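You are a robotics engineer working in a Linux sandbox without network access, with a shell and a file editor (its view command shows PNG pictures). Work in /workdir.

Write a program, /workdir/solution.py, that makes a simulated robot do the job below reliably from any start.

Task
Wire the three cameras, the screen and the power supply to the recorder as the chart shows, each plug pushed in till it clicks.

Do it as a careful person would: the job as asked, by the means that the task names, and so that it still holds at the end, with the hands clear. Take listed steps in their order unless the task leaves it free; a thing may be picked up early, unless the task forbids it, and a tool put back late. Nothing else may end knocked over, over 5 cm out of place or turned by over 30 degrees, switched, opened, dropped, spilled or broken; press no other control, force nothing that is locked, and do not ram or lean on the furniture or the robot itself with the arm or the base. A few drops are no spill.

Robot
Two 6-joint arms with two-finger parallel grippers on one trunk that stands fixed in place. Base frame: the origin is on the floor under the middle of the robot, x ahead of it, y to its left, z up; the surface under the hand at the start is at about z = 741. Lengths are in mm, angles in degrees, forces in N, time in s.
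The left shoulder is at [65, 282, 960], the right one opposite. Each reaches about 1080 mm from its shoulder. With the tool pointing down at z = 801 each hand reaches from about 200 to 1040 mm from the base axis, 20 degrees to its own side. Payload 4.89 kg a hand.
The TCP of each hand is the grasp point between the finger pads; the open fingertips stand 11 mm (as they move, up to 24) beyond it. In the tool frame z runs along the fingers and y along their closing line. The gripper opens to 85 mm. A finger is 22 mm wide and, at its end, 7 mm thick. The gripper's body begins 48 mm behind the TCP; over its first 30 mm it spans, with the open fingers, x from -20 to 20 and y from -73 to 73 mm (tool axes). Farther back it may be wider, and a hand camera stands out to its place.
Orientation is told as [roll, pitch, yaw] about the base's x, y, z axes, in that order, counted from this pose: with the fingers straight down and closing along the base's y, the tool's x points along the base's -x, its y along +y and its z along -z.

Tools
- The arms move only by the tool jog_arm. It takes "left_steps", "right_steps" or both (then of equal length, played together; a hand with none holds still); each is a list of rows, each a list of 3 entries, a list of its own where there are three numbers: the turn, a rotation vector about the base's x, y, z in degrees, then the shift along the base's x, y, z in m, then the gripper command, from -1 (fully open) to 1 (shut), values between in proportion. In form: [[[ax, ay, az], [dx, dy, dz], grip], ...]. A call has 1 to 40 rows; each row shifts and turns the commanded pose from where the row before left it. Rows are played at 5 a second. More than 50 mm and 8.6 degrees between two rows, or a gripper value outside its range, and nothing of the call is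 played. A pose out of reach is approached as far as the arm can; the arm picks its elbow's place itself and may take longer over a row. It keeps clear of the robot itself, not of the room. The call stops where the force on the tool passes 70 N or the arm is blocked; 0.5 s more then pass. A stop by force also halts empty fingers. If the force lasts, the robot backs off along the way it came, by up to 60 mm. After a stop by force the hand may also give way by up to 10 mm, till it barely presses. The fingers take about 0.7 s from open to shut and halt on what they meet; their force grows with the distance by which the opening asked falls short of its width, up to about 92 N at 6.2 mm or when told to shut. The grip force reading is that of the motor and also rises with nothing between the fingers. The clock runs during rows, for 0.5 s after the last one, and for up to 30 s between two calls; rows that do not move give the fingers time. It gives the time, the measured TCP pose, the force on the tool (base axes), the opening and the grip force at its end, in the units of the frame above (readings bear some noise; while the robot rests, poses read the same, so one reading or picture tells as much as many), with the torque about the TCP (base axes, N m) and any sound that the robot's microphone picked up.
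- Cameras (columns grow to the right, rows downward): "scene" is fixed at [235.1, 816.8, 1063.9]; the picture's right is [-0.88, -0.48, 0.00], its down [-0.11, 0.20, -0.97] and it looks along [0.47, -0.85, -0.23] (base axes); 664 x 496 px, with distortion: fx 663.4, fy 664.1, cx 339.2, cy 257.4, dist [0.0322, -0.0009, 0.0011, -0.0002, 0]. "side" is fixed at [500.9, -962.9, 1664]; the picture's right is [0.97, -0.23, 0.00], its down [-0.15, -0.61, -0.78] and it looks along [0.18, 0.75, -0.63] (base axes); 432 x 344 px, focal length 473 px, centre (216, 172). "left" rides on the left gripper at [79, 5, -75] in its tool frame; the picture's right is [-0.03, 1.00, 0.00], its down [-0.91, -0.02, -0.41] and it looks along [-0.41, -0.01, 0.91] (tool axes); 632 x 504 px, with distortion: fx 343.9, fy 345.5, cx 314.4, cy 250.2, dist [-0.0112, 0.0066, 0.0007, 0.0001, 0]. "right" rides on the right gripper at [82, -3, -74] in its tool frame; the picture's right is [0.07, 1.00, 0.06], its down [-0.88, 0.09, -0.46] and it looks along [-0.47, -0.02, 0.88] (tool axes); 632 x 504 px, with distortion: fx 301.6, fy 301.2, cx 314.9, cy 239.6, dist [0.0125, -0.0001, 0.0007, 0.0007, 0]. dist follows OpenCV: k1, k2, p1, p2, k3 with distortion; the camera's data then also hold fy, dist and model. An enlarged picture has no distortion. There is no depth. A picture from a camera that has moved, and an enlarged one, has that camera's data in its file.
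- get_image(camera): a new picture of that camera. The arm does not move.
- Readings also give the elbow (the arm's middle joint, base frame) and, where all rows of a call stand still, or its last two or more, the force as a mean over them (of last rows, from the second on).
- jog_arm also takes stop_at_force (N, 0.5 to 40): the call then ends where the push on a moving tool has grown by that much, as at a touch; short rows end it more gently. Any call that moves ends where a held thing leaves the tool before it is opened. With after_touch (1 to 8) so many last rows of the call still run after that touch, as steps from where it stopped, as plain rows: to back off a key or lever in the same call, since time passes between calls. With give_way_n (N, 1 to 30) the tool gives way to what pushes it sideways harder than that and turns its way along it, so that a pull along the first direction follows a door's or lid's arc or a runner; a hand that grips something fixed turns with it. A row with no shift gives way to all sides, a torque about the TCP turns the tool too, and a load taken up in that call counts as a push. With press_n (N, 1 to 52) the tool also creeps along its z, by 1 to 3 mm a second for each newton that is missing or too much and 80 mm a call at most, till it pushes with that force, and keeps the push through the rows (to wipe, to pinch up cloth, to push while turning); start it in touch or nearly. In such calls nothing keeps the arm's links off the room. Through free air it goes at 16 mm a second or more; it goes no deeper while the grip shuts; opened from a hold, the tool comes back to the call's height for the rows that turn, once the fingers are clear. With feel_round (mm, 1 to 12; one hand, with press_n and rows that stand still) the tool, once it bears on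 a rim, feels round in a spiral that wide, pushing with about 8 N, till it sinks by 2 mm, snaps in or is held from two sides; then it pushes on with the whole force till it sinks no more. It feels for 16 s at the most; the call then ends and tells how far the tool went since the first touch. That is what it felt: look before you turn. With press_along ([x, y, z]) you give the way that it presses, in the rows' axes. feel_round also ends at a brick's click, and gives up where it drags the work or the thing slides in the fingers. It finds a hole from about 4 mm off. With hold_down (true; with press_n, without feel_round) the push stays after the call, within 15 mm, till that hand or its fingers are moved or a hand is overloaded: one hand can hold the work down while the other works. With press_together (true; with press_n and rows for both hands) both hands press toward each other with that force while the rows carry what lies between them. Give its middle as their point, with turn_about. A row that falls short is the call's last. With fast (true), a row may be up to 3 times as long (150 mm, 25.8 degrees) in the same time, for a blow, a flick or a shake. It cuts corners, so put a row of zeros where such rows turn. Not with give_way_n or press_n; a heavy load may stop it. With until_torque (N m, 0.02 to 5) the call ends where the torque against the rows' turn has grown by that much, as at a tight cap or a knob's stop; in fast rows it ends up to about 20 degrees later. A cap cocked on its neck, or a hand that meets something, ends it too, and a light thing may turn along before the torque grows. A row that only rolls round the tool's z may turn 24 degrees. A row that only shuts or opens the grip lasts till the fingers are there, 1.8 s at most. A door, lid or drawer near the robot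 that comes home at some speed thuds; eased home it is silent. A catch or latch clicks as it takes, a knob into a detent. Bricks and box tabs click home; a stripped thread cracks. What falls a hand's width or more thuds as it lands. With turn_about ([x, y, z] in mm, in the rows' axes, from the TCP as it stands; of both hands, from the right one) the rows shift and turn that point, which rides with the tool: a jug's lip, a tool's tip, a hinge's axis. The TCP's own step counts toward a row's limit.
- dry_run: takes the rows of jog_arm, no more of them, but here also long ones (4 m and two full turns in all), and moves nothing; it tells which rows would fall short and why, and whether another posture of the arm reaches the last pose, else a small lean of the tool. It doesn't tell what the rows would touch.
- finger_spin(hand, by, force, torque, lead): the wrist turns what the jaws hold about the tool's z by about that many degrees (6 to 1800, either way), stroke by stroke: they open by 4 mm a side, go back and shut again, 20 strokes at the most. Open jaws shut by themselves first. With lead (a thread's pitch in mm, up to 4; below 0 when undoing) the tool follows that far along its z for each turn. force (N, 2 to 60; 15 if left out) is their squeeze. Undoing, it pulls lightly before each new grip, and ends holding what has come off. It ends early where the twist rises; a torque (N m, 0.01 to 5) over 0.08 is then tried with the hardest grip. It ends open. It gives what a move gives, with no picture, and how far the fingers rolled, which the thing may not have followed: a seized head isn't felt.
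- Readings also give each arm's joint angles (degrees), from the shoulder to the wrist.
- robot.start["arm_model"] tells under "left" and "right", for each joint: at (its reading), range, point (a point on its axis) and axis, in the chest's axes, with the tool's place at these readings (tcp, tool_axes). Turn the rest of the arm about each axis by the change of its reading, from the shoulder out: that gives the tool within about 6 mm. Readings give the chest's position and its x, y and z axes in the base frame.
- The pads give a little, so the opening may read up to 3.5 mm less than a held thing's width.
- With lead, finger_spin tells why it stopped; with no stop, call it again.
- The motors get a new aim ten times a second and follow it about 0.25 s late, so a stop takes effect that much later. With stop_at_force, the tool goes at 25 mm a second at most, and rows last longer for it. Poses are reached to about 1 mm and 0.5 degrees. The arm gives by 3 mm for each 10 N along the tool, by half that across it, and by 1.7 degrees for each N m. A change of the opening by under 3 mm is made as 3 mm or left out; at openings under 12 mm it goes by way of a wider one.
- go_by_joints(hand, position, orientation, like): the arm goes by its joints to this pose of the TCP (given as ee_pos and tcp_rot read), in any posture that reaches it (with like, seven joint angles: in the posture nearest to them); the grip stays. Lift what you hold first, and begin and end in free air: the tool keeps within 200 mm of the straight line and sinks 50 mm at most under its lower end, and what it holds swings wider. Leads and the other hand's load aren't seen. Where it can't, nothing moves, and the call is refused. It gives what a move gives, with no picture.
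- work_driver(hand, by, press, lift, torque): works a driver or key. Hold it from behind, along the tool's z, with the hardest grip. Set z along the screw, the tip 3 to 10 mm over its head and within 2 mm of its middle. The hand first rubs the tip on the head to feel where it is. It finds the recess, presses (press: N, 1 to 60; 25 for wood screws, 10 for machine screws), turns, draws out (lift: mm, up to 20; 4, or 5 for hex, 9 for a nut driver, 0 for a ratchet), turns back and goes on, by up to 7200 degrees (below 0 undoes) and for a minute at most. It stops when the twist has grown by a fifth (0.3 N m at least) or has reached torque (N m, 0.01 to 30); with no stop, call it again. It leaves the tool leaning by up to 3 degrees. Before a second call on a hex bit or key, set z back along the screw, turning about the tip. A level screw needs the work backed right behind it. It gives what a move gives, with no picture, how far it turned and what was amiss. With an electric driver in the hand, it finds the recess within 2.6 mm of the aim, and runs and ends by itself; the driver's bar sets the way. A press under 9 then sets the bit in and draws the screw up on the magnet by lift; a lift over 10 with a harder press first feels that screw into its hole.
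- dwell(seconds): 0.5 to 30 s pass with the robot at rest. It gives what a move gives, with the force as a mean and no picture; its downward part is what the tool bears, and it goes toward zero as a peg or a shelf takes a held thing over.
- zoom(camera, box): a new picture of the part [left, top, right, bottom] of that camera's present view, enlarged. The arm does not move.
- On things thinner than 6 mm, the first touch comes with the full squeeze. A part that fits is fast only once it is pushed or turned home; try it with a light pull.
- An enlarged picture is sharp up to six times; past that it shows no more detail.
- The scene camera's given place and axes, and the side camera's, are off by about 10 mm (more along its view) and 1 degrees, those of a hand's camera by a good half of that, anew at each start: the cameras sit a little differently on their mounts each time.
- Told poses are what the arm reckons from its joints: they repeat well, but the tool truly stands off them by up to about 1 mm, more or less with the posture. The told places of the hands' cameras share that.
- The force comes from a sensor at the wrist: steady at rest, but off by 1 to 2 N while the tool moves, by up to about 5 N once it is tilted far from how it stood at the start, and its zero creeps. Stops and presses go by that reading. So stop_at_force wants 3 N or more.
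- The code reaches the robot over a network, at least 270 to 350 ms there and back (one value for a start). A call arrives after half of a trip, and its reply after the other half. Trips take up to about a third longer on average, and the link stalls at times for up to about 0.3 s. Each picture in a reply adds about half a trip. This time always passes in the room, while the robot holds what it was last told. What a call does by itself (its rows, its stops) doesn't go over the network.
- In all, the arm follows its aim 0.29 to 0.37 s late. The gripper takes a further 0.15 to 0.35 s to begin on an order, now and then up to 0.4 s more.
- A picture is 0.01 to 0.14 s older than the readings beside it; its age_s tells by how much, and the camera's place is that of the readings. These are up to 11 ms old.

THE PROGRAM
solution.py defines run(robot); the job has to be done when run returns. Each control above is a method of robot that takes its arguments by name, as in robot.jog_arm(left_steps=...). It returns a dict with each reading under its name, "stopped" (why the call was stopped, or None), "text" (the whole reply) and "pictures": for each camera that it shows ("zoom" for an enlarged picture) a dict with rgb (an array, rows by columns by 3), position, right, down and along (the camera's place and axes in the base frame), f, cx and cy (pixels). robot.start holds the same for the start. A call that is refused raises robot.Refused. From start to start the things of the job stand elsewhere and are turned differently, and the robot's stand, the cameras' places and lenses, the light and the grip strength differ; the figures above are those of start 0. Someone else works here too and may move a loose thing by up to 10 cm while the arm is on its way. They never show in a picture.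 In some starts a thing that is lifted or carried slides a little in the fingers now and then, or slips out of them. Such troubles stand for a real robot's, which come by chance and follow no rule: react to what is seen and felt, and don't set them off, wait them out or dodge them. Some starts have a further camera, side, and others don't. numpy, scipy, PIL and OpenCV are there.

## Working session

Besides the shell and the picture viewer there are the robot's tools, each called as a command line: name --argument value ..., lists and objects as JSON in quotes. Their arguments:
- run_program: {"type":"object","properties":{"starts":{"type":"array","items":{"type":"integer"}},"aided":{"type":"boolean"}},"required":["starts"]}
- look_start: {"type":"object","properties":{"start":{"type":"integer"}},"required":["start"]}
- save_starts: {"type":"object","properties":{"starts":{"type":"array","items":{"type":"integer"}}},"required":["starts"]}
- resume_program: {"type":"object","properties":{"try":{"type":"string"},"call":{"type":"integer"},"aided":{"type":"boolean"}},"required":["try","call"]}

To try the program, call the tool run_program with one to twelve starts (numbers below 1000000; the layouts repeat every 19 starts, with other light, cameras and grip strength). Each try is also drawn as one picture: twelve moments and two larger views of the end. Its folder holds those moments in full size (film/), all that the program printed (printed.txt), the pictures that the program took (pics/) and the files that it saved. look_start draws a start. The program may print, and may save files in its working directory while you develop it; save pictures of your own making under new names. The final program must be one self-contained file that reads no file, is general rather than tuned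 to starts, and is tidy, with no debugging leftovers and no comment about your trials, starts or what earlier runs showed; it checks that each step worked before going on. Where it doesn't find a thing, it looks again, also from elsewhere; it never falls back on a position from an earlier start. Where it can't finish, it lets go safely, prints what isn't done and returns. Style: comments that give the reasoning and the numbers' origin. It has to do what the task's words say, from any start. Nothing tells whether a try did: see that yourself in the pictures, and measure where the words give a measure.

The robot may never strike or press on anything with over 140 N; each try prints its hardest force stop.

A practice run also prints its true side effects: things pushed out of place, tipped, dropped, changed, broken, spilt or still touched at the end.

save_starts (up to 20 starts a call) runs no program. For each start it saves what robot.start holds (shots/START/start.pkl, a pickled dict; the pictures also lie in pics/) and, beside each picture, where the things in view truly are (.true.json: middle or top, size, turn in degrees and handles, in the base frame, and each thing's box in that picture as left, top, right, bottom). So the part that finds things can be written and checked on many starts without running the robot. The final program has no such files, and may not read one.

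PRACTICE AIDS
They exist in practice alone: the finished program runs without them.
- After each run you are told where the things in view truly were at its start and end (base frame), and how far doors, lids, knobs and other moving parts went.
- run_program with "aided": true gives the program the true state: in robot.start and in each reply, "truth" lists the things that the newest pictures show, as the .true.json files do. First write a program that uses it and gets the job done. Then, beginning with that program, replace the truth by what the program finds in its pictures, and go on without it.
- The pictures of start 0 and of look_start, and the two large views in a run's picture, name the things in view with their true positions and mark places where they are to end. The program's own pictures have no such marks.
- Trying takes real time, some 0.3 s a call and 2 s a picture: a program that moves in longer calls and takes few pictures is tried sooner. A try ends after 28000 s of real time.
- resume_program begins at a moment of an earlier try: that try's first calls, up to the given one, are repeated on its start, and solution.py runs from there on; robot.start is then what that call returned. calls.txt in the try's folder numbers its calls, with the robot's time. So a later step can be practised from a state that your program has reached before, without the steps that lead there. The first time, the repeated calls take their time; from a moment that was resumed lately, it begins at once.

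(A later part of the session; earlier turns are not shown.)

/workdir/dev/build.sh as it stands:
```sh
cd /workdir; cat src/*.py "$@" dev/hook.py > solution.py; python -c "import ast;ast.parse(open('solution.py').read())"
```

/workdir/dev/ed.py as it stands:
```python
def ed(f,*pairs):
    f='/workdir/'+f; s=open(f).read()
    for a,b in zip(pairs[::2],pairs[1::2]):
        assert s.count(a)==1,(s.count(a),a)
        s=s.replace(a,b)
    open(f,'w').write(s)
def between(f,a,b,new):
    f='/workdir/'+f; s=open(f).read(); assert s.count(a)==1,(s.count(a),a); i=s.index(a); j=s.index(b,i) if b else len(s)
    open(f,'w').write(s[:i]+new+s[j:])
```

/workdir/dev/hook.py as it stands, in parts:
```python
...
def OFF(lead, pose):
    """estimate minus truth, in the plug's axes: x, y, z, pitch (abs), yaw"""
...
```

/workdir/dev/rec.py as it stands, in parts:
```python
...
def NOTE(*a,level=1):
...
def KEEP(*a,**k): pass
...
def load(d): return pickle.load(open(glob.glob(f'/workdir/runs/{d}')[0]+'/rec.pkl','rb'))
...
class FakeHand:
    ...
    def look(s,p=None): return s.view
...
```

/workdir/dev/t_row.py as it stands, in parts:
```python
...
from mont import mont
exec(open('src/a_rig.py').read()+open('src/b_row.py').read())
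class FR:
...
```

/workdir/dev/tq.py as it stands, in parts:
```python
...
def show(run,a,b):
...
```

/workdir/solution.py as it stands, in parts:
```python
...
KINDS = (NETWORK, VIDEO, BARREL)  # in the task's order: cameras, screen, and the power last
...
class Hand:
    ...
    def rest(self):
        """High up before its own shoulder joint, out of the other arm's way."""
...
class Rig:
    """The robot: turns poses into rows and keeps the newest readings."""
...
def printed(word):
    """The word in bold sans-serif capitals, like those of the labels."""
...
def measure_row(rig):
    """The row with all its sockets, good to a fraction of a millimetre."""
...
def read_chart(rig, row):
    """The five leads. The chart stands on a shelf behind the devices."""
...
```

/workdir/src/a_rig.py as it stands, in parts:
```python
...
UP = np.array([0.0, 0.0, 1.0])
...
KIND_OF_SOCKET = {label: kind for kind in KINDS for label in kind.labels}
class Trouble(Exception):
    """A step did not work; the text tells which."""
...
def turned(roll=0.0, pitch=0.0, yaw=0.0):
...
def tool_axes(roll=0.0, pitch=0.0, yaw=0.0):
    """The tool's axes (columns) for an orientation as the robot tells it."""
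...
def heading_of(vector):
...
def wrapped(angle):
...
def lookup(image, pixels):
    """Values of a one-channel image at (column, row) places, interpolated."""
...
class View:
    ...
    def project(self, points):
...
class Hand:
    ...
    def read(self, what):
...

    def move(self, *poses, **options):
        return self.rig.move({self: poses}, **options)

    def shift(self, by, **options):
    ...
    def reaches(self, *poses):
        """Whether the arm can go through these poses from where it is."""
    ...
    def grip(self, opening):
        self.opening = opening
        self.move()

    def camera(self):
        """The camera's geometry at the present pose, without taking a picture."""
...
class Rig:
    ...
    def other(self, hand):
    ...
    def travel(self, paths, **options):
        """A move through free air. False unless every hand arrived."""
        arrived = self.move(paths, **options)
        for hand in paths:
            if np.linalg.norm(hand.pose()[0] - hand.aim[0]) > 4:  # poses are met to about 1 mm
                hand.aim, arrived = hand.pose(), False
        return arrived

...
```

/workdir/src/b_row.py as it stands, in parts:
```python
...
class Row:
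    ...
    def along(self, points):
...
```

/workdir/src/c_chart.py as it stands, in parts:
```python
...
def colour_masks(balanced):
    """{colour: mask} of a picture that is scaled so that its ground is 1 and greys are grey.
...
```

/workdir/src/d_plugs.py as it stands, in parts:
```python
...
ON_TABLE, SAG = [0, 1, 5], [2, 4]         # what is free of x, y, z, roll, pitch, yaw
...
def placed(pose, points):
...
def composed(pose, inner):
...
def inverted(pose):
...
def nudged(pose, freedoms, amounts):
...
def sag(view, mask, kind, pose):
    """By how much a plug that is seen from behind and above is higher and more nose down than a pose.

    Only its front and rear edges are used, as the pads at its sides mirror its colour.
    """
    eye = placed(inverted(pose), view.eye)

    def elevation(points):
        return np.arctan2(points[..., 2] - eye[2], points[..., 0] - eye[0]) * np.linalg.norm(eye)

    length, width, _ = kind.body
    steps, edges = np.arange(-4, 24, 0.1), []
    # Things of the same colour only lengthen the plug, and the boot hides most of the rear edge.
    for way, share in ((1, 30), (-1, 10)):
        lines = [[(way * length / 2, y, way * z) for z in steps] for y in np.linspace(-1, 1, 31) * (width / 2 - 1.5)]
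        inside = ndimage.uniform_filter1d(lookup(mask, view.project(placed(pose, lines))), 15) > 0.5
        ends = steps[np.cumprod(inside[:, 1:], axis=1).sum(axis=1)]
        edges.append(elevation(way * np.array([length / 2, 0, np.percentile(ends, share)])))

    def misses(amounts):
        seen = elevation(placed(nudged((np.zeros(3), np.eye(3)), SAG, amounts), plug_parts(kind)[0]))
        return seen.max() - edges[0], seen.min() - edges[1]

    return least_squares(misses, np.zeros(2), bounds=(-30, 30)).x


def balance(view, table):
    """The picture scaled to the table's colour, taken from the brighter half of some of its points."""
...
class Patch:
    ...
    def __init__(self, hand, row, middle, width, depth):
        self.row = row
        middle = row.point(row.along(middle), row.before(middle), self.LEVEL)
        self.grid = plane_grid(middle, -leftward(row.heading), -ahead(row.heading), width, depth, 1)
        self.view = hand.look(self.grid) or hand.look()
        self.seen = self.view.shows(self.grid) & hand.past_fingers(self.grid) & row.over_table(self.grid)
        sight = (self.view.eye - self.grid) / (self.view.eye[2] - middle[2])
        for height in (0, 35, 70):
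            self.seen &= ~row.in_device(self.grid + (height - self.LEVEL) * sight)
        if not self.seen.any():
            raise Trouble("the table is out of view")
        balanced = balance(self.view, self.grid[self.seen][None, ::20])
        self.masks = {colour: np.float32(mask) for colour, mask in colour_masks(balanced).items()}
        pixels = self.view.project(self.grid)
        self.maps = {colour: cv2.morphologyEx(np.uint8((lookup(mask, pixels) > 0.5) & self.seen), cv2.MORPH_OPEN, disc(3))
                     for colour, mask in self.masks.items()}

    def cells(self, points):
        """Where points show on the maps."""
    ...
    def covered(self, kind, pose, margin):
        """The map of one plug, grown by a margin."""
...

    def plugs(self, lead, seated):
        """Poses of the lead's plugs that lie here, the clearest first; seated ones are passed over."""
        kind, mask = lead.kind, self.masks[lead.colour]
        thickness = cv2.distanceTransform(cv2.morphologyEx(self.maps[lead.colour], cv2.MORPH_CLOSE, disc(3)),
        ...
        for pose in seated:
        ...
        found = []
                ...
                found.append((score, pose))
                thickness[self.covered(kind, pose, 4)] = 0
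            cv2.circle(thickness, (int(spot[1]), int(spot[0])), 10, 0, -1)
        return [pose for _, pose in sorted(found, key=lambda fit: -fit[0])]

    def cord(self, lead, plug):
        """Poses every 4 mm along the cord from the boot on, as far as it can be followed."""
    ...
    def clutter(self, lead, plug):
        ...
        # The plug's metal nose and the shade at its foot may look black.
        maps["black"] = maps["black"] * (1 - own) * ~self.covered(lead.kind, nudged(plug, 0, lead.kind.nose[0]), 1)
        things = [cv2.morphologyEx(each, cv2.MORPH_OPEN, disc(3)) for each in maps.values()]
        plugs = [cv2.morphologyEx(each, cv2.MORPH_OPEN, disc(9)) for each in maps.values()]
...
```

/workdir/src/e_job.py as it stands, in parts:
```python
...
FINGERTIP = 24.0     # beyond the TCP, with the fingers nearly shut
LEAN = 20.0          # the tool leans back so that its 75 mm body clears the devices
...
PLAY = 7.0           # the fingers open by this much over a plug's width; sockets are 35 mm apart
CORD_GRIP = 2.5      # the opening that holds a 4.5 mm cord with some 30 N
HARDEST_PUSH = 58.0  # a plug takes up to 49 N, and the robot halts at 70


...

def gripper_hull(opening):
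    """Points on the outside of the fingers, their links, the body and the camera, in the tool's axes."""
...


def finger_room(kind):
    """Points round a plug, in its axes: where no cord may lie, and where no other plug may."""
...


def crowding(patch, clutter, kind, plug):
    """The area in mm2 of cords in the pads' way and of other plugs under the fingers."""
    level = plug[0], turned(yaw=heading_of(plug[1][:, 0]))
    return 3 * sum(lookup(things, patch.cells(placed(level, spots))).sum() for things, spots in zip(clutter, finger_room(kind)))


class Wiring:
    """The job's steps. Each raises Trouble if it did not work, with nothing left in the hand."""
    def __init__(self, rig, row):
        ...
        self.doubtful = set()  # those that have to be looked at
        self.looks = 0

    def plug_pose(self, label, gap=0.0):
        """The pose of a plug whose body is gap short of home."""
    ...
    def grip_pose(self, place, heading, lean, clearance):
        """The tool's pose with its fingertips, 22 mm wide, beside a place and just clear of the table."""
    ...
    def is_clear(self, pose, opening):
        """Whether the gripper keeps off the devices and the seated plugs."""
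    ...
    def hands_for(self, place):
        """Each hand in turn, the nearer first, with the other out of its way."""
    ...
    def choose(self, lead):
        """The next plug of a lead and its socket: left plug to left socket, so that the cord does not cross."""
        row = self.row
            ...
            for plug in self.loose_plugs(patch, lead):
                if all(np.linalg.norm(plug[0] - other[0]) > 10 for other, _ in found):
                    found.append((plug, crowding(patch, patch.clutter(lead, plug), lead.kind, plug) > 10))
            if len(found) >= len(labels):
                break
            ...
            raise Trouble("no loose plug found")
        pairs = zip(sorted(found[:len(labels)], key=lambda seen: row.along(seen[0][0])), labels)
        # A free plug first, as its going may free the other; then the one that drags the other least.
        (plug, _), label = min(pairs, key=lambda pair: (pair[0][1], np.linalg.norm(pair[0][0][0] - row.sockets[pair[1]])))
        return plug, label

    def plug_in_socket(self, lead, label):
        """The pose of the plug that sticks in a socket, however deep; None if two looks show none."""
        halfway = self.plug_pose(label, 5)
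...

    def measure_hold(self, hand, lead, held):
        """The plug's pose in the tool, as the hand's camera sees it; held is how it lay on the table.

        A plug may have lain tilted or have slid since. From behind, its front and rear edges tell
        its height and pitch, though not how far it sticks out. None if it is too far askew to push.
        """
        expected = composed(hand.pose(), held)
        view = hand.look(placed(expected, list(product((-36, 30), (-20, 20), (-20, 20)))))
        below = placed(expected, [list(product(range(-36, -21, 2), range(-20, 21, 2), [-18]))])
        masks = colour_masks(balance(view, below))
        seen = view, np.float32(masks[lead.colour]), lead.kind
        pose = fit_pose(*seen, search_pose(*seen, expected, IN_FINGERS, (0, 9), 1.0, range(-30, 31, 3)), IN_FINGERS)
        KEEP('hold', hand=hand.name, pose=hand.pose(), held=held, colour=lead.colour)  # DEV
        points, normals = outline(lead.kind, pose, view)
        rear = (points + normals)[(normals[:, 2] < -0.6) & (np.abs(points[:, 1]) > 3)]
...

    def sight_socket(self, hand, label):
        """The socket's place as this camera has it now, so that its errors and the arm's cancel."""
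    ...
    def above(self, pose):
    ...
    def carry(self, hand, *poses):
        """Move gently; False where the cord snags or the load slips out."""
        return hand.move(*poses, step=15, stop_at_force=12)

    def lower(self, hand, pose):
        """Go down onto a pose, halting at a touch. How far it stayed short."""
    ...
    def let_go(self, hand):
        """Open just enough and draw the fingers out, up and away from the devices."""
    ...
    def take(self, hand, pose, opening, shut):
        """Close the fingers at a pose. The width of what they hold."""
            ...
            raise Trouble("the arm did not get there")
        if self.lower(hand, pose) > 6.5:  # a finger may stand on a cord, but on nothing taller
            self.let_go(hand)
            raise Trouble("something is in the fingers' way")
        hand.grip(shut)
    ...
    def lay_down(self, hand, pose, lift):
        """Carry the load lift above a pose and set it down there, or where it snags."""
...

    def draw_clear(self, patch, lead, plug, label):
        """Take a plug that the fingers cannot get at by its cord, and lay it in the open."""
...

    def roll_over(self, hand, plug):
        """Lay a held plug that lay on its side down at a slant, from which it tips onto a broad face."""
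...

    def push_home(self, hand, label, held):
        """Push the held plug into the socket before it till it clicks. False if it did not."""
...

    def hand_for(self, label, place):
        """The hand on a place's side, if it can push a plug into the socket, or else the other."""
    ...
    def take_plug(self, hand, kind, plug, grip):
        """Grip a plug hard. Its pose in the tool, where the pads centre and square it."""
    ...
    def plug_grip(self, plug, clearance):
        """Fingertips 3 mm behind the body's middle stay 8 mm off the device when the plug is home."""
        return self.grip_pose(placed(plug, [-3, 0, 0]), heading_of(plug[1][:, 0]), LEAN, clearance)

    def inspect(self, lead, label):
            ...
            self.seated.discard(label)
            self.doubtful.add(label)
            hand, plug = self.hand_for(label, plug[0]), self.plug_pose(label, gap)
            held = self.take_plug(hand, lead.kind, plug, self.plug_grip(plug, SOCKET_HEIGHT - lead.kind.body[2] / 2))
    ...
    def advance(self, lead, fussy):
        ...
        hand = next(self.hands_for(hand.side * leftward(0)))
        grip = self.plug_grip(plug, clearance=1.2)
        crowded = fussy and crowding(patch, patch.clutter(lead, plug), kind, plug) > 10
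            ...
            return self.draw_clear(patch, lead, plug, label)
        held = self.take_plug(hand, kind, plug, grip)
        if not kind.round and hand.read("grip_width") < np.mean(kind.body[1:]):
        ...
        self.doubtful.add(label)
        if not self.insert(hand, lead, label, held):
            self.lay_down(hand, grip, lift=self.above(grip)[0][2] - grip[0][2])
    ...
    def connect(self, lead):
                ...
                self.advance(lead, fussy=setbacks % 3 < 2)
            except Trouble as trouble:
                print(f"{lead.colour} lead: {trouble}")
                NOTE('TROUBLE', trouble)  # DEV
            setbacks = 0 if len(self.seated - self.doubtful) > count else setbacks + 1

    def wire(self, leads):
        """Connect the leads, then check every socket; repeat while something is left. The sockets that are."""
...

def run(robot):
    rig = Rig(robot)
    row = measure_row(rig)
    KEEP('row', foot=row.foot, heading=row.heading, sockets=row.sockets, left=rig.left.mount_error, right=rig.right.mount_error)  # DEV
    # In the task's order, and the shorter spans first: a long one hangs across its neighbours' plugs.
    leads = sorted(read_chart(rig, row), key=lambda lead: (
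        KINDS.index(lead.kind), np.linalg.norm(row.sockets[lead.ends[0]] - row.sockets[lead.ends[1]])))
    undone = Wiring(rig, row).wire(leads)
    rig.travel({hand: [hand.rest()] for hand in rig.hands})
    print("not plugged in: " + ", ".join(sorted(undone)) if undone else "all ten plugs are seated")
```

```bash
cd /workdir && python - <<'E'
exec(open('dev/ed.py').read())
ed('src/d_plugs.py',
'''        ends = steps[np.cumprod(inside[:, 1:], axis=1).sum(axis=1)]
''','''        ends = steps[np.cumprod(inside[:, 1:], axis=1).sum(axis=1)] + 0.25  # a mask loses the blurred rim
''',
'''        pixels = self.view.project(self.grid)
        self.maps''','''        pixels = self.view.project(self.grid)
        self.noses = np.zeros_like(self.seen)  # metal has no colour to tell it by; plugs() fills these in
        self.maps''',
'''                thickness[self.covered(kind, pose, 4)] = 0
''','''                thickness[self.covered(kind, pose, 4)] = 0
                self.noses |= self.nose(kind, pose, 0)
''',
'''    def plugs(self, lead, seated):''','''    def nose(self, kind, pose, margin):
        return self.covered(replace(kind, body=kind.nose), nudged(pose, 0, (kind.body[0] + kind.nose[0]) / 2), margin)

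    def plugs(self, lead, seated):''',
'''~self.covered(lead.kind, nudged(plug, 0, lead.kind.nose[0]), 1)
''','''~self.nose(lead.kind, plug, 4)
        maps["metal"] = np.uint8(self.noses & ~self.nose(lead.kind, plug, 2))
''')
ed('src/a_rig.py',
'''        self.opening = opening
        self.move()
''','''        self.opening = opening
        if not self.move():  # a cord that skips between the pads ends the call early
            self.move()
''',
'''            if np.linalg.norm(hand.pose()[0] - hand.aim[0]) > 4:  # poses are met to about 1 mm
''','''            shift, turn = (np.linalg.norm(met - asked) for met, asked in zip(hand.pose(), hand.aim))
            if shift > 5 or turn > 0.1:  # 4 degrees; poses in reach are met to 1 mm and half a degree
''')
f='src/e_job.py'
ed(f,'''        self.looks = 0

''','''        self.tilts = {}        # by lead: how far nose down its last plug lay, if that spoilt the grip
        self.tried = []        # fingertip places of grips that should not simply be repeated
        self.looks = 0

''',
'''                if all(np.linalg.norm(plug[0] - other[0]) > 10 for other, _ in found):
                    found.append((plug, crowding(patch, patch.clutter(lead, plug), lead.kind, plug) > 10))
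''','''                if all(np.linalg.norm(plug[0] - other[0]) > 10 for _, _, other in found):
                    leg = row.along(([plug] + patch.cord(lead, plug))[-1][0])
                    found.append((leg, is_crowded(patch, lead, plug), plug))
''',
'''        pairs = zip(sorted(found[:len(labels)], key=lambda seen: row.along(seen[0][0])), labels)
        # A free plug first, as its going may free the other; then the one that drags the other least.
        (plug, _), label = min(pairs, key=lambda pair: (pair[0][1], np.linalg.norm(pair[0][0][0] - row.sockets[pair[1]])))
        return plug, label
''','''        # A free plug first, as its going may free the other; then the one that drags the other least.
        pairs = zip(sorted(found[:len(labels)], key=lambda seen: seen[0]), labels)
        *_, label, plug = min((crowded, np.linalg.norm(plug[0] - row.sockets[label]), label, plug)
                              for (_, crowded, plug), label in pairs)
        return plug, label
''',
'left plug to left socket, so that the cord does not cross','left leg to left socket, so that the cord does not cross',
'''        return hand.move(*poses, step=15, stop_at_force=12)
''','''        return self.rig.travel({hand: poses}, step=15, stop_at_force=12)
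''',
'''        if self.lower(hand, pose) > 6.5:  # a finger may stand on a cord, but on nothing taller
''','''        if self.lower(hand, pose) > 6.5:  # a finger may stand on a cord, but on nothing taller
            self.tried.append(fingertips(pose))
''',
'''def gripper_hull(opening):''','''def fingertips(pose):
    return placed(pose, [0, 0, FINGERTIP])


def levelled(pose):
    return pose[0], turned(yaw=heading_of(pose[1][:, 0]))


def nose_down(pose):
    return -float(np.degrees(np.arcsin(pose[1][2, 0])))


def gripper_hull(opening):''')
between(f,'def finger_room(kind):','class Wiring:','''def is_crowded(patch, lead, plug):
    """Whether cords lie in the pads' way to a plug, or other plugs under the fingers."""
    spots = np.array(list(product(range(-24, 27, 2), np.arange(-30, 30.1, 1.5), [0])))
    aside = np.abs(spots[:, 1]) - (lead.kind.body[1] + PLAY) / 2
    gripped = np.abs(spots[:, 0] + 3) <= 13
    # A cord along the plug's back would be caught between the fingers too. They are 13 mm thick.
    room = spots[gripped & (aside < 2) | (np.abs(spots[:, 1]) < 5)], spots[gripped & (aside < 13)]
    return sum(lookup(things, patch.cells(placed(levelled(plug), needed))).sum()
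               for things, needed in zip(patch.clutter(lead, plug), room)) > 3


''')
between(f,'    def measure_hold(self','    def sight_socket(','''    def measure_hold(self, hand, lead, held):
        """The plug's pose in the tool, as the hand's camera sees it; held is how it seemed to lie.

        A plug may have lain tilted or have slid since. How far it sticks out does not show.
        """
        expected = composed(hand.pose(), held)
        view = hand.look(placed(expected, list(product((-36, 30), (-20, 20), (-20, 20)))))
        below = placed(expected, [list(product(range(-36, -21, 2), range(-20, 21, 2), [-18]))])
        mask = np.float32(colour_masks(balance(view, below))[lead.colour])
        KEEP('hold', hand=hand.name, pose=hand.pose(), held=held, colour=lead.colour)  # DEV
        NOTE('hold', sag(view, mask, lead.kind, expected).round(1), 'fit', OFF(lead, nudged(expected, SAG, sag(view, mask, lead.kind, expected))))  # DEV
        return nudged(held, SAG, sag(view, mask, lead.kind, expected))

''')
between(f,'    def draw_clear(self','    def roll_over(','''    def repeats(self, pose):
        return sum(np.linalg.norm(fingertips(pose) - place) < 9 for place in self.tried)

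    def rough_grips(self, patch, lead, plug):
        """(pose, opening, shut) of grips on a plug or its cord that do for moving it, the freest first."""
        clutter, row = patch.clutter(lead, plug), self.row
        # The body can be held at any lean. The thin cord needs the tips flat on the table.
        spots = [(nudged(levelled(plug), 0, forward), lean, 1.2, lead.kind.body[1] + PLAY, 0)
                 for lean, forward in product((0, 30), (-5, 8))]
        spots += [(cord, 0, -1.5, 16, CORD_GRIP) for cord in patch.cord(lead, plug)[2:]]
        grips = []
        for rank, (spot, lean, clearance, opening, shut) in enumerate(spots):
            heading = row.heading + wrapped(2 * (heading_of(spot[1][:, 0]) - row.heading)) / 2
            pose = self.grip_pose(spot[0], heading, lean, clearance)
            pads = np.array(list(product(range(-12, 13, 3), range(-26, 27, 2), [0])))
            aside = np.abs(pads[:, 1]) - opening / 2
            things, plugs = (lookup(each, patch.cells(placed(spot, pads))) for each in clutter)
            cost = 3 * things[aside < 1].sum() + things[aside < 7].sum() + 10 * plugs[aside < 13].sum()
            if self.is_clear(pose, opening):
                grips.append((cost + 2 * rank + 80 * self.repeats(pose), rank, (pose, opening, shut)))
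        return [grip for *_, grip in sorted(grips)]

    def open_place(self, patch, lead, plug, label):
        """(place, turn) for a plug: room all round, nose toward the devices, near by, toward its socket."""
        crowd = cv2.GaussianBlur(np.maximum(sum(patch.clutter(lead, plug)), ~patch.seen), (0, 0), 5)
        around = np.array(list(product(range(-30, 25, 4), range(-32, 33, 4), [0])))
        heading = heading_of(plug[1][:, 0])
        wanted = wrapped(self.row.heading - heading)
        goal = self.plug_pose(label, 110)[0]

        def cost(choice):
            place, turn = choice
            return (4 * lookup(crowd, patch.cells(placed((place, turned(yaw=heading + turn)), around))).sum()
                    + 0.3 * abs(wanted - turn) + 0.5 * abs(np.linalg.norm(place - plug[0]) - 40)
                    + 0.3 * np.linalg.norm(place - goal) + 2 * max(0, abs(self.row.before(place) - 175) - 80))

        turns = {0, np.clip(wanted, -35, 35), np.clip(wanted, -70, 70)}
        places = [plug[0] + (x, y, 0) for x, y in product(range(-80, 81, 10), repeat=2)]
        return min(product(places, turns), key=cost)

    def draw_clear(self, patch, lead, plug, label):
        """Take a plug that cannot be gripped squarely in any other way, and lay it in the open."""
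        grips = self.rough_grips(patch, lead, plug)
        for hand in self.hands_for(plug[0]):
            for pose, opening, shut in grips[:1] + grips[1::5]:
                if hand.reaches(self.above(pose), pose):
                    place, turn = self.open_place(patch, lead, plug, label)
                    NOTE('draw', hand.name, 'grip', placed(inverted(plug), fingertips(pose)).round(), 'by', (place - plug[0]).round(), round(turn))  # DEV
                    self.take(hand, pose, opening, shut)
                    self.tried.append(fingertips(pose))
                    NOTE('cord width', hand.read('grip_width'), hand.read('grasp_force'))  # DEV
                    about_plug = hand.aim[0] - plug[0], hand.aim[1]
                    return self.lay_down(hand, composed((place + UP, turned(yaw=turn)), about_plug), lift=22)
        raise Trouble("neither the plug nor its cord can be reached")

''')
ed(f,'''        level = plug[0], turned(yaw=heading_of(plug[1][:, 0]))
        tool =''','''        level = levelled(plug)
        tool =''')
between(f,'    def push_home(self','    def hand_for(','''    def press(self, hand, mouth, free_load):
        """Push along the socket, ever harder till it clicks, then ease off. False if it did not click."""
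        clicks = self.rig.clicks
        for _ in range(20):
            force, torque = hand.load() - free_load
            push = -force @ self.inward
            if push > (FIRM_PUSH if self.rig.clicks > clicks else HARDEST_PUSH) or hand.is_empty():
                break
            # A nose that is a few degrees askew jams, so the hand turns about the mouth as the socket
            # urges it. The wrist gives 1.7 degrees for each N m; its sensor is good to 0.08 N m.
            binding = torque + np.cross(hand.pose()[0] - mouth, force) / 1000
            binding -= (binding @ self.inward) * self.inward
            turn = np.clip(3 * (binding - np.clip(binding, -0.08, 0.08)), -1.5, 1.5) * (self.rig.clicks == clicks)
            NOTE('push', round(push), binding.round(2), self.rig.clicks - clicks, level=2)  # DEV
            # The arm gives 0.3 mm for each N: a step adds 7 N at most, and eases what presses sideways.
            step = 2 * self.inward + 0.05 * (force + push * self.inward)
            turning = mouth + step, Rotation.from_rotvec(turn, degrees=True).as_matrix()
            hand.move(composed(turning, (hand.aim[0] - mouth, hand.aim[1])))
        NOTE('pushed', force, 'click', self.rig.clicks - clicks)  # DEV
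        hand.move((hand.pose()[0] + 0.5 * self.inward, hand.pose()[1]))
        return self.rig.clicks > clicks

    def push_home(self, hand, label, held):
        """Push the held plug into the socket before it till it clicks. False if it did not."""
        kind = KIND_OF_SOCKET[label]
        tip = placed(held, [kind.body[0] / 2 + kind.nose[0], 0, 0])
        clicks, free_load = self.rig.clicks, hand.load()
        mouth = self.sight_socket(hand, label)

        def beyond():
            return placed(hand.pose(), tip) - mouth

        # Each stage starts from the tip's measured place, which takes out the arm's lag of a mm or so.
        for depth in (-10, -3, 5.5):
            if depth > beyond() @ self.inward and not hand.shift(depth * self.inward - beyond(), step=3, stop_at_force=14):
                break
        NOTE('entered', (beyond() @ turned(yaw=self.row.heading)).round(1), (hand.load() - free_load)[0])  # DEV
        if beyond() @ self.inward < 2 and not hand.is_empty():  # not past its chamfer: it bears on the rim
            hand.move(press_n=12, feel_round=4, press_along=self.inward.tolist())
            hand.aim = hand.pose()
            NOTE('felt', (beyond() @ turned(yaw=self.row.heading)).round(1), (hand.load() - free_load)[0])  # DEV
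        for _ in range(2):  # easing off frees a jam
            if self.rig.clicks == clicks and not hand.is_empty():
                self.press(hand, mouth, free_load)
        NOTE('end', (beyond() @ turned(yaw=self.row.heading)).round(1), (hand.load() - free_load).round(2).tolist(), level=2)  # DEV
        return self.rig.clicks > clicks

    def insert(self, hand, lead, label, held):
        """Carry the held plug to its socket and seat it. False if it did not click."""
        kind, grip = lead.kind, hand.pose()

        def tool_at(gap, pitch=0.0):
            return composed(nudged(self.plug_pose(label, gap), 4, pitch), inverted(held))

        # Nose down and 90 mm back, the plug shows against the bare table.
        if not self.carry(hand, self.above(hand.aim), self.above(tool_at(90, pitch=15))):
            return False
        held = self.measure_hold(hand, lead, held)
        # Less lean brings the hand onto the devices, more the forearm onto the table.
        if not 10 < nose_down(tool_at(0)) < 36:
            self.tilts[lead] = nose_down(composed(grip, held))
            return False
        before = tool_at(kind.nose[0] + 22)  # from here the mouth shows over the plug's nose
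        if not self.is_clear(tool_at(3), kind.body[1]) or not self.carry(hand, self.above(before), before):
            return False
        self.doubtful.add(label)
        if self.push_home(hand, label, held):
            return True
        hand.shift(((before[0] - hand.aim[0]) @ self.inward) * self.inward, step=4, stop_at_force=40)
        if (hand.pose()[0] - before[0]) @ self.inward > 15:
            self.let_go(hand)
            raise Trouble(f"the plug is stuck in {label}")
        return False

''')
ed(f,'''HARDEST_PUSH = 58.0  # a plug takes up to 49 N, and the robot halts at 70
''','''FIRM_PUSH = 22.0     # follows the click, to leave the plug on its stop
HARDEST_PUSH = 54.0  # a plug takes up to 49 N, and the robot halts at 70
''',
'''            self.let_go(hand)
            raise Trouble("the fingers did not close on the plug")''','''            self.tried.append(fingertips(grip))
            self.let_go(hand)
            raise Trouble("the fingers did not close on the plug")''',
'''heading_of(plug[1][:, 0]), LEAN, clearance)''','''heading_of(plug[1][:, 0]), LEAN - nose_down(plug), clearance)''')
between(f,'''        grip = self.plug_grip(plug, clearance=1.2)''','''        held = self.take_plug(hand, kind, plug, grip)''','''        # A cord that runs over another tips its plug onto its nose, which does not show from above.
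        # Most of the tilt that the last grip found will do, whether the plug still has it or not.
        tilt = np.clip(0.7 * self.tilts.pop(lead, 0), -12, 25)
        tilted = nudged(levelled(plug), SAG, [abs(tilt) / 4, tilt])
        grip = self.plug_grip(tilted, clearance=1.2)
        crowded = fussy and (self.repeats(grip) or is_crowded(patch, lead, plug))
        NOTE('==', lead.colour, label, hand.name, plug[0].round(), round(heading_of(plug[1][:, 0])), 'off', OFF(lead, plug), 'crowd', crowded, 'clear', self.is_clear(grip, kind.body[1] + PLAY), 'tilt', round(tilt))  # DEV
        if crowded or not self.is_clear(grip, kind.body[1] + PLAY) or not hand.reaches(self.above(grip), grip):
            return self.draw_clear(patch, lead, plug, label)
''')
ed(f,'''        held = self.take_plug(hand, kind, plug, grip)''','''        held = self.take_plug(hand, kind, tilted, grip)''',
'''        self.doubtful.add(label)
        if not self.insert(''','''        if not self.insert(''')
ed('src/a_rig.py','''    def move(self, *poses, **options):
        return''','''    def load(self):
        return np.array([self.read("wrist_force"), self.read("ft_torque")])

    def is_empty(self):
        """Whether shut fingers have lost their plug, the thinnest of which is 13 mm."""
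        return self.read("grip_width") < 10

    def move(self, *poses, **options):
        return''')
E
python - <<'E'
exec(open('/workdir/dev/rec.py').read())
print(nose_down((0,tool_axes(pitch=-20))))
E
sed -n 45,90p src/c_chart.py; sed -n '/^def measure_row/,$p' src/b_row.py; grep -n "look(" src/*.py | cut -c1-150
```

```text
19.999999999999996
    for colour, mask in colour_masks(cv2.blur(rgb / paper, (5, 1))).items():
        bars = cv2.morphologyEx((mask & view.shows(grid)).astype(np.uint8), cv2.MORPH_OPEN, np.ones((3, 41)))
        _, _, stats, middles = cv2.connectedComponentsWithStats(bars)
        for (left, _, width, height, _), (_, level) in zip(stats[1:], middles[1:]):
            if 100 < width < 220 and height < 16:
                yield colour, grid[round(level), left], grid[round(level), left + width - 1]


def read_box(view, grid):
    """The socket that a box of the chart names."""
    grey = cv2.GaussianBlur(view.sample(grid).mean(axis=2), (0, 0), 0.7)
    ink = grey < np.percentile(grey, [3, 80]).mean()
    count, parts, stats, _ = cv2.connectedComponentsWithStats(ink.astype(np.uint8))
    tall = [k for k in range(1, count) if 0.25 < stats[k, 3] / len(ink) < 0.85
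            and stats[k, 4] > 4.5 * stats[k, 3] and k not in parts[:, [0, -1]]]  # no hairline, no bar's end
    if not tall:
        return None
    # Capitals share their top and height, unlike the pieces of the box's outline.
    usual = np.median(np.repeat(stats[tall, 1:4:2], stats[tall, 4], axis=0), axis=0)
    letters = [k for k in tall if np.abs(stats[k, 1:4:2] - usual).max() < 0.08 * len(ink)]
    label = CHART_NAMES.get(read_word(np.isin(parts, letters), CHART_NAMES))
    if label and label.isdigit():  # the number is too small a part of the whole to be told there
        return read_word(parts == max(letters, key=lambda k: stats[k, 0]), "1234")
    return label


def read_chart(rig, row):
    """The five leads. The chart stands on a shelf behind the devices."""
    leads = {}
    for hand, along, distance in ((rig.right, -60, 520), (rig.left, 20, 520), (rig.right, -100, 470),
                                  (rig.right, -260, 540), (rig.left, 220, 540)):
        middle = row.point(along, before=-290, height=260)
        rig.bring(hand, hand.viewpoint(middle, distance, tool_axes(pitch=-50, yaw=row.heading), slant=22))
        grid = chart_grid(row, middle, 600, 400, 1)
        for colour, left, right in chart_bars(hand.look(grid) or hand.look(), grid):
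            ends, length = [], np.linalg.norm(right - left)
            for box in (left - 0.42 * (right - left), right + 0.38 * (right - left)):
                box_grid = chart_grid(row, box + 0.03 * length * UP, 0.9 * length, 0.18 * length, 4)
                view = hand.look(box_grid)
                ends.append(view and read_box(view, box_grid))
            NOTE('bar', colour, ends)  # DEV
            if all(ends) and KIND_OF_SOCKET[ends[0]] == KIND_OF_SOCKET[ends[1]]:
                leads[colour] = Lead(colour, tuple(ends))
        if len({label for lead in leads.values() for label in lead.ends}) == 10:
            return list(leads.values())
    raise Trouble("the chart could not be read")
def measure_row(rig):
    """The row with all its sockets, good to a fraction of a millimetre."""
    for row, seen in find_sockets(rig):
        sockets = {}
        for hand in (rig.right, rig.left):
            own = calibrate(hand, row, seen[hand])
            NOTE('both', {k: (own[k] - sockets[k]).round(1) for k in own if k in sockets})  # DEV
            sockets.update(own)
        if len(sockets) == len(KIND_OF_SOCKET) and all(hand.mount_error.any() for hand in rig.hands):
            places = np.array(list(sockets.values()))
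            slope = np.polyfit(places[:, 1], places[:, 0], 1)[0]
            return Row(places.mean(axis=0) - SOCKET_HEIGHT * UP, heading_of([1.0, -slope]), sockets)
        for hand in rig.hands:
            hand.mount_error = np.zeros(6)
    raise Trouble("the devices' sockets were not all found")

src/a_rig.py:185:    def look(self, points=None):
src/b_row.py:143:            view = hand.look()
src/b_row.py:203:        view = hand.look(row.front_grid(middle + 10 * UP, 170, 80, 0.1))
src/b_row.py:266:            view = hand.look(row.front_grid(place, *window, 0.5)) if hand.past_fingers(place) else None
src/c_chart.py:79:        for colour, left, right in chart_bars(hand.look(grid) or hand.look(), grid):
src/c_chart.py:83:                view = hand.look(box_grid)
src/d_plugs.py:155:        self.view = hand.look(self.grid) or hand.look()
src/e_job.py:147:        view = hand.look(placed(expected, list(product((-36, 30), (-20, 20), (-20, 20)))))
src/e_job.py:157:        view = hand.look(self.row.front_grid(place - 20 * UP, 70, 70, 0.5))
```

```bash
cd /workdir && python - <<'E'
exec(open('dev/ed.py').read())
f='src/e_job.py'
ed(f,'''(-20, 20), (-20, 20)))))
''','''(-20, 20), (-20, 20))))) or hand.look()
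''','''70, 70, 0.5))
''','''70, 70, 0.5)) or hand.look()
''',
'''            except Trouble as trouble:
                print(f"{lead.colour} lead: {trouble}")
                NOTE('TROUBLE', trouble)  # DEV
''','''            except (Trouble, self.rig.robot.Refused) as trouble:
                print(f"{lead.colour} lead: {trouble}")
                NOTE('TROUBLE', trouble)  # DEV
                for hand in self.rig.hands:
                    if hand.opening <= CORD_GRIP:
                        self.let_go(hand)
''')
between(f,'def run(robot):',None,'''def run(robot):
    rig = Rig(robot)
    try:
        row = measure_row(rig)
        KEEP('row', foot=row.foot, heading=row.heading, sockets=row.sockets, left=rig.left.mount_error, right=rig.right.mount_error)  # DEV
        leads = read_chart(rig, row)
    except (Trouble, robot.Refused) as trouble:
        print(f"nothing is plugged in: {trouble}")
    else:
        # In the task's order, and the shorter spans first: a long one hangs across its neighbours' plugs.
        leads.sort(key=lambda lead: (KINDS.index(lead.kind), np.ptp([row.along(row.sockets[end]) for end in lead.ends])))
        undone = Wiring(rig, row).wire(leads)
        print("not plugged in: " + ", ".join(sorted(undone)) if undone else "all ten plugs are seated")
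    rig.travel({hand: [hand.rest()] for hand in rig.hands})
''')
E
sh dev/build.sh; python -m pyflakes solution.py 2>/dev/null | head
cat > dev/sum.sh <<'E'
# sum.sh RUN [starts]: short story of each try
cd /workdir; r=$1; shift; L="$@"; [ -z "$L" ] && L=$(ls -d runs/${r}_start* | sed 's/.*start//' | sort -n)
for s in $L; do d=runs/${r}_start$s; echo "--- $s: $(tail -2 $d/printed.txt | tr '\n' ' ' | cut -c1-80 | sed 's/all ten plugs are seated/OK/')"
grep -E "TROUBLE|==|\] draw|felt|pushed.*click 0|left the tool|thud|give way|passes|blocked" $d/notes.txt | sed -E 's/^\[([0-9]+)\] == ([a-z]+) ([^ ]+).*tilt (-?[0-9]+)/\1 \3 t\4/; s/ t0$//; s/^\[[0-9]+\] draw ([lr]).*grip \[ *(-?[0-9]+).*/DRAW\2/; s/^\[[0-9]+\] TROUBLE/!/; s/^(\[[0-9]+\])   jog.*(left the tool|thud|blocked).*/\1 \2/; s/  +/ /g' | tr '\n' ','; echo; done
E
```

```text
(no output)
```

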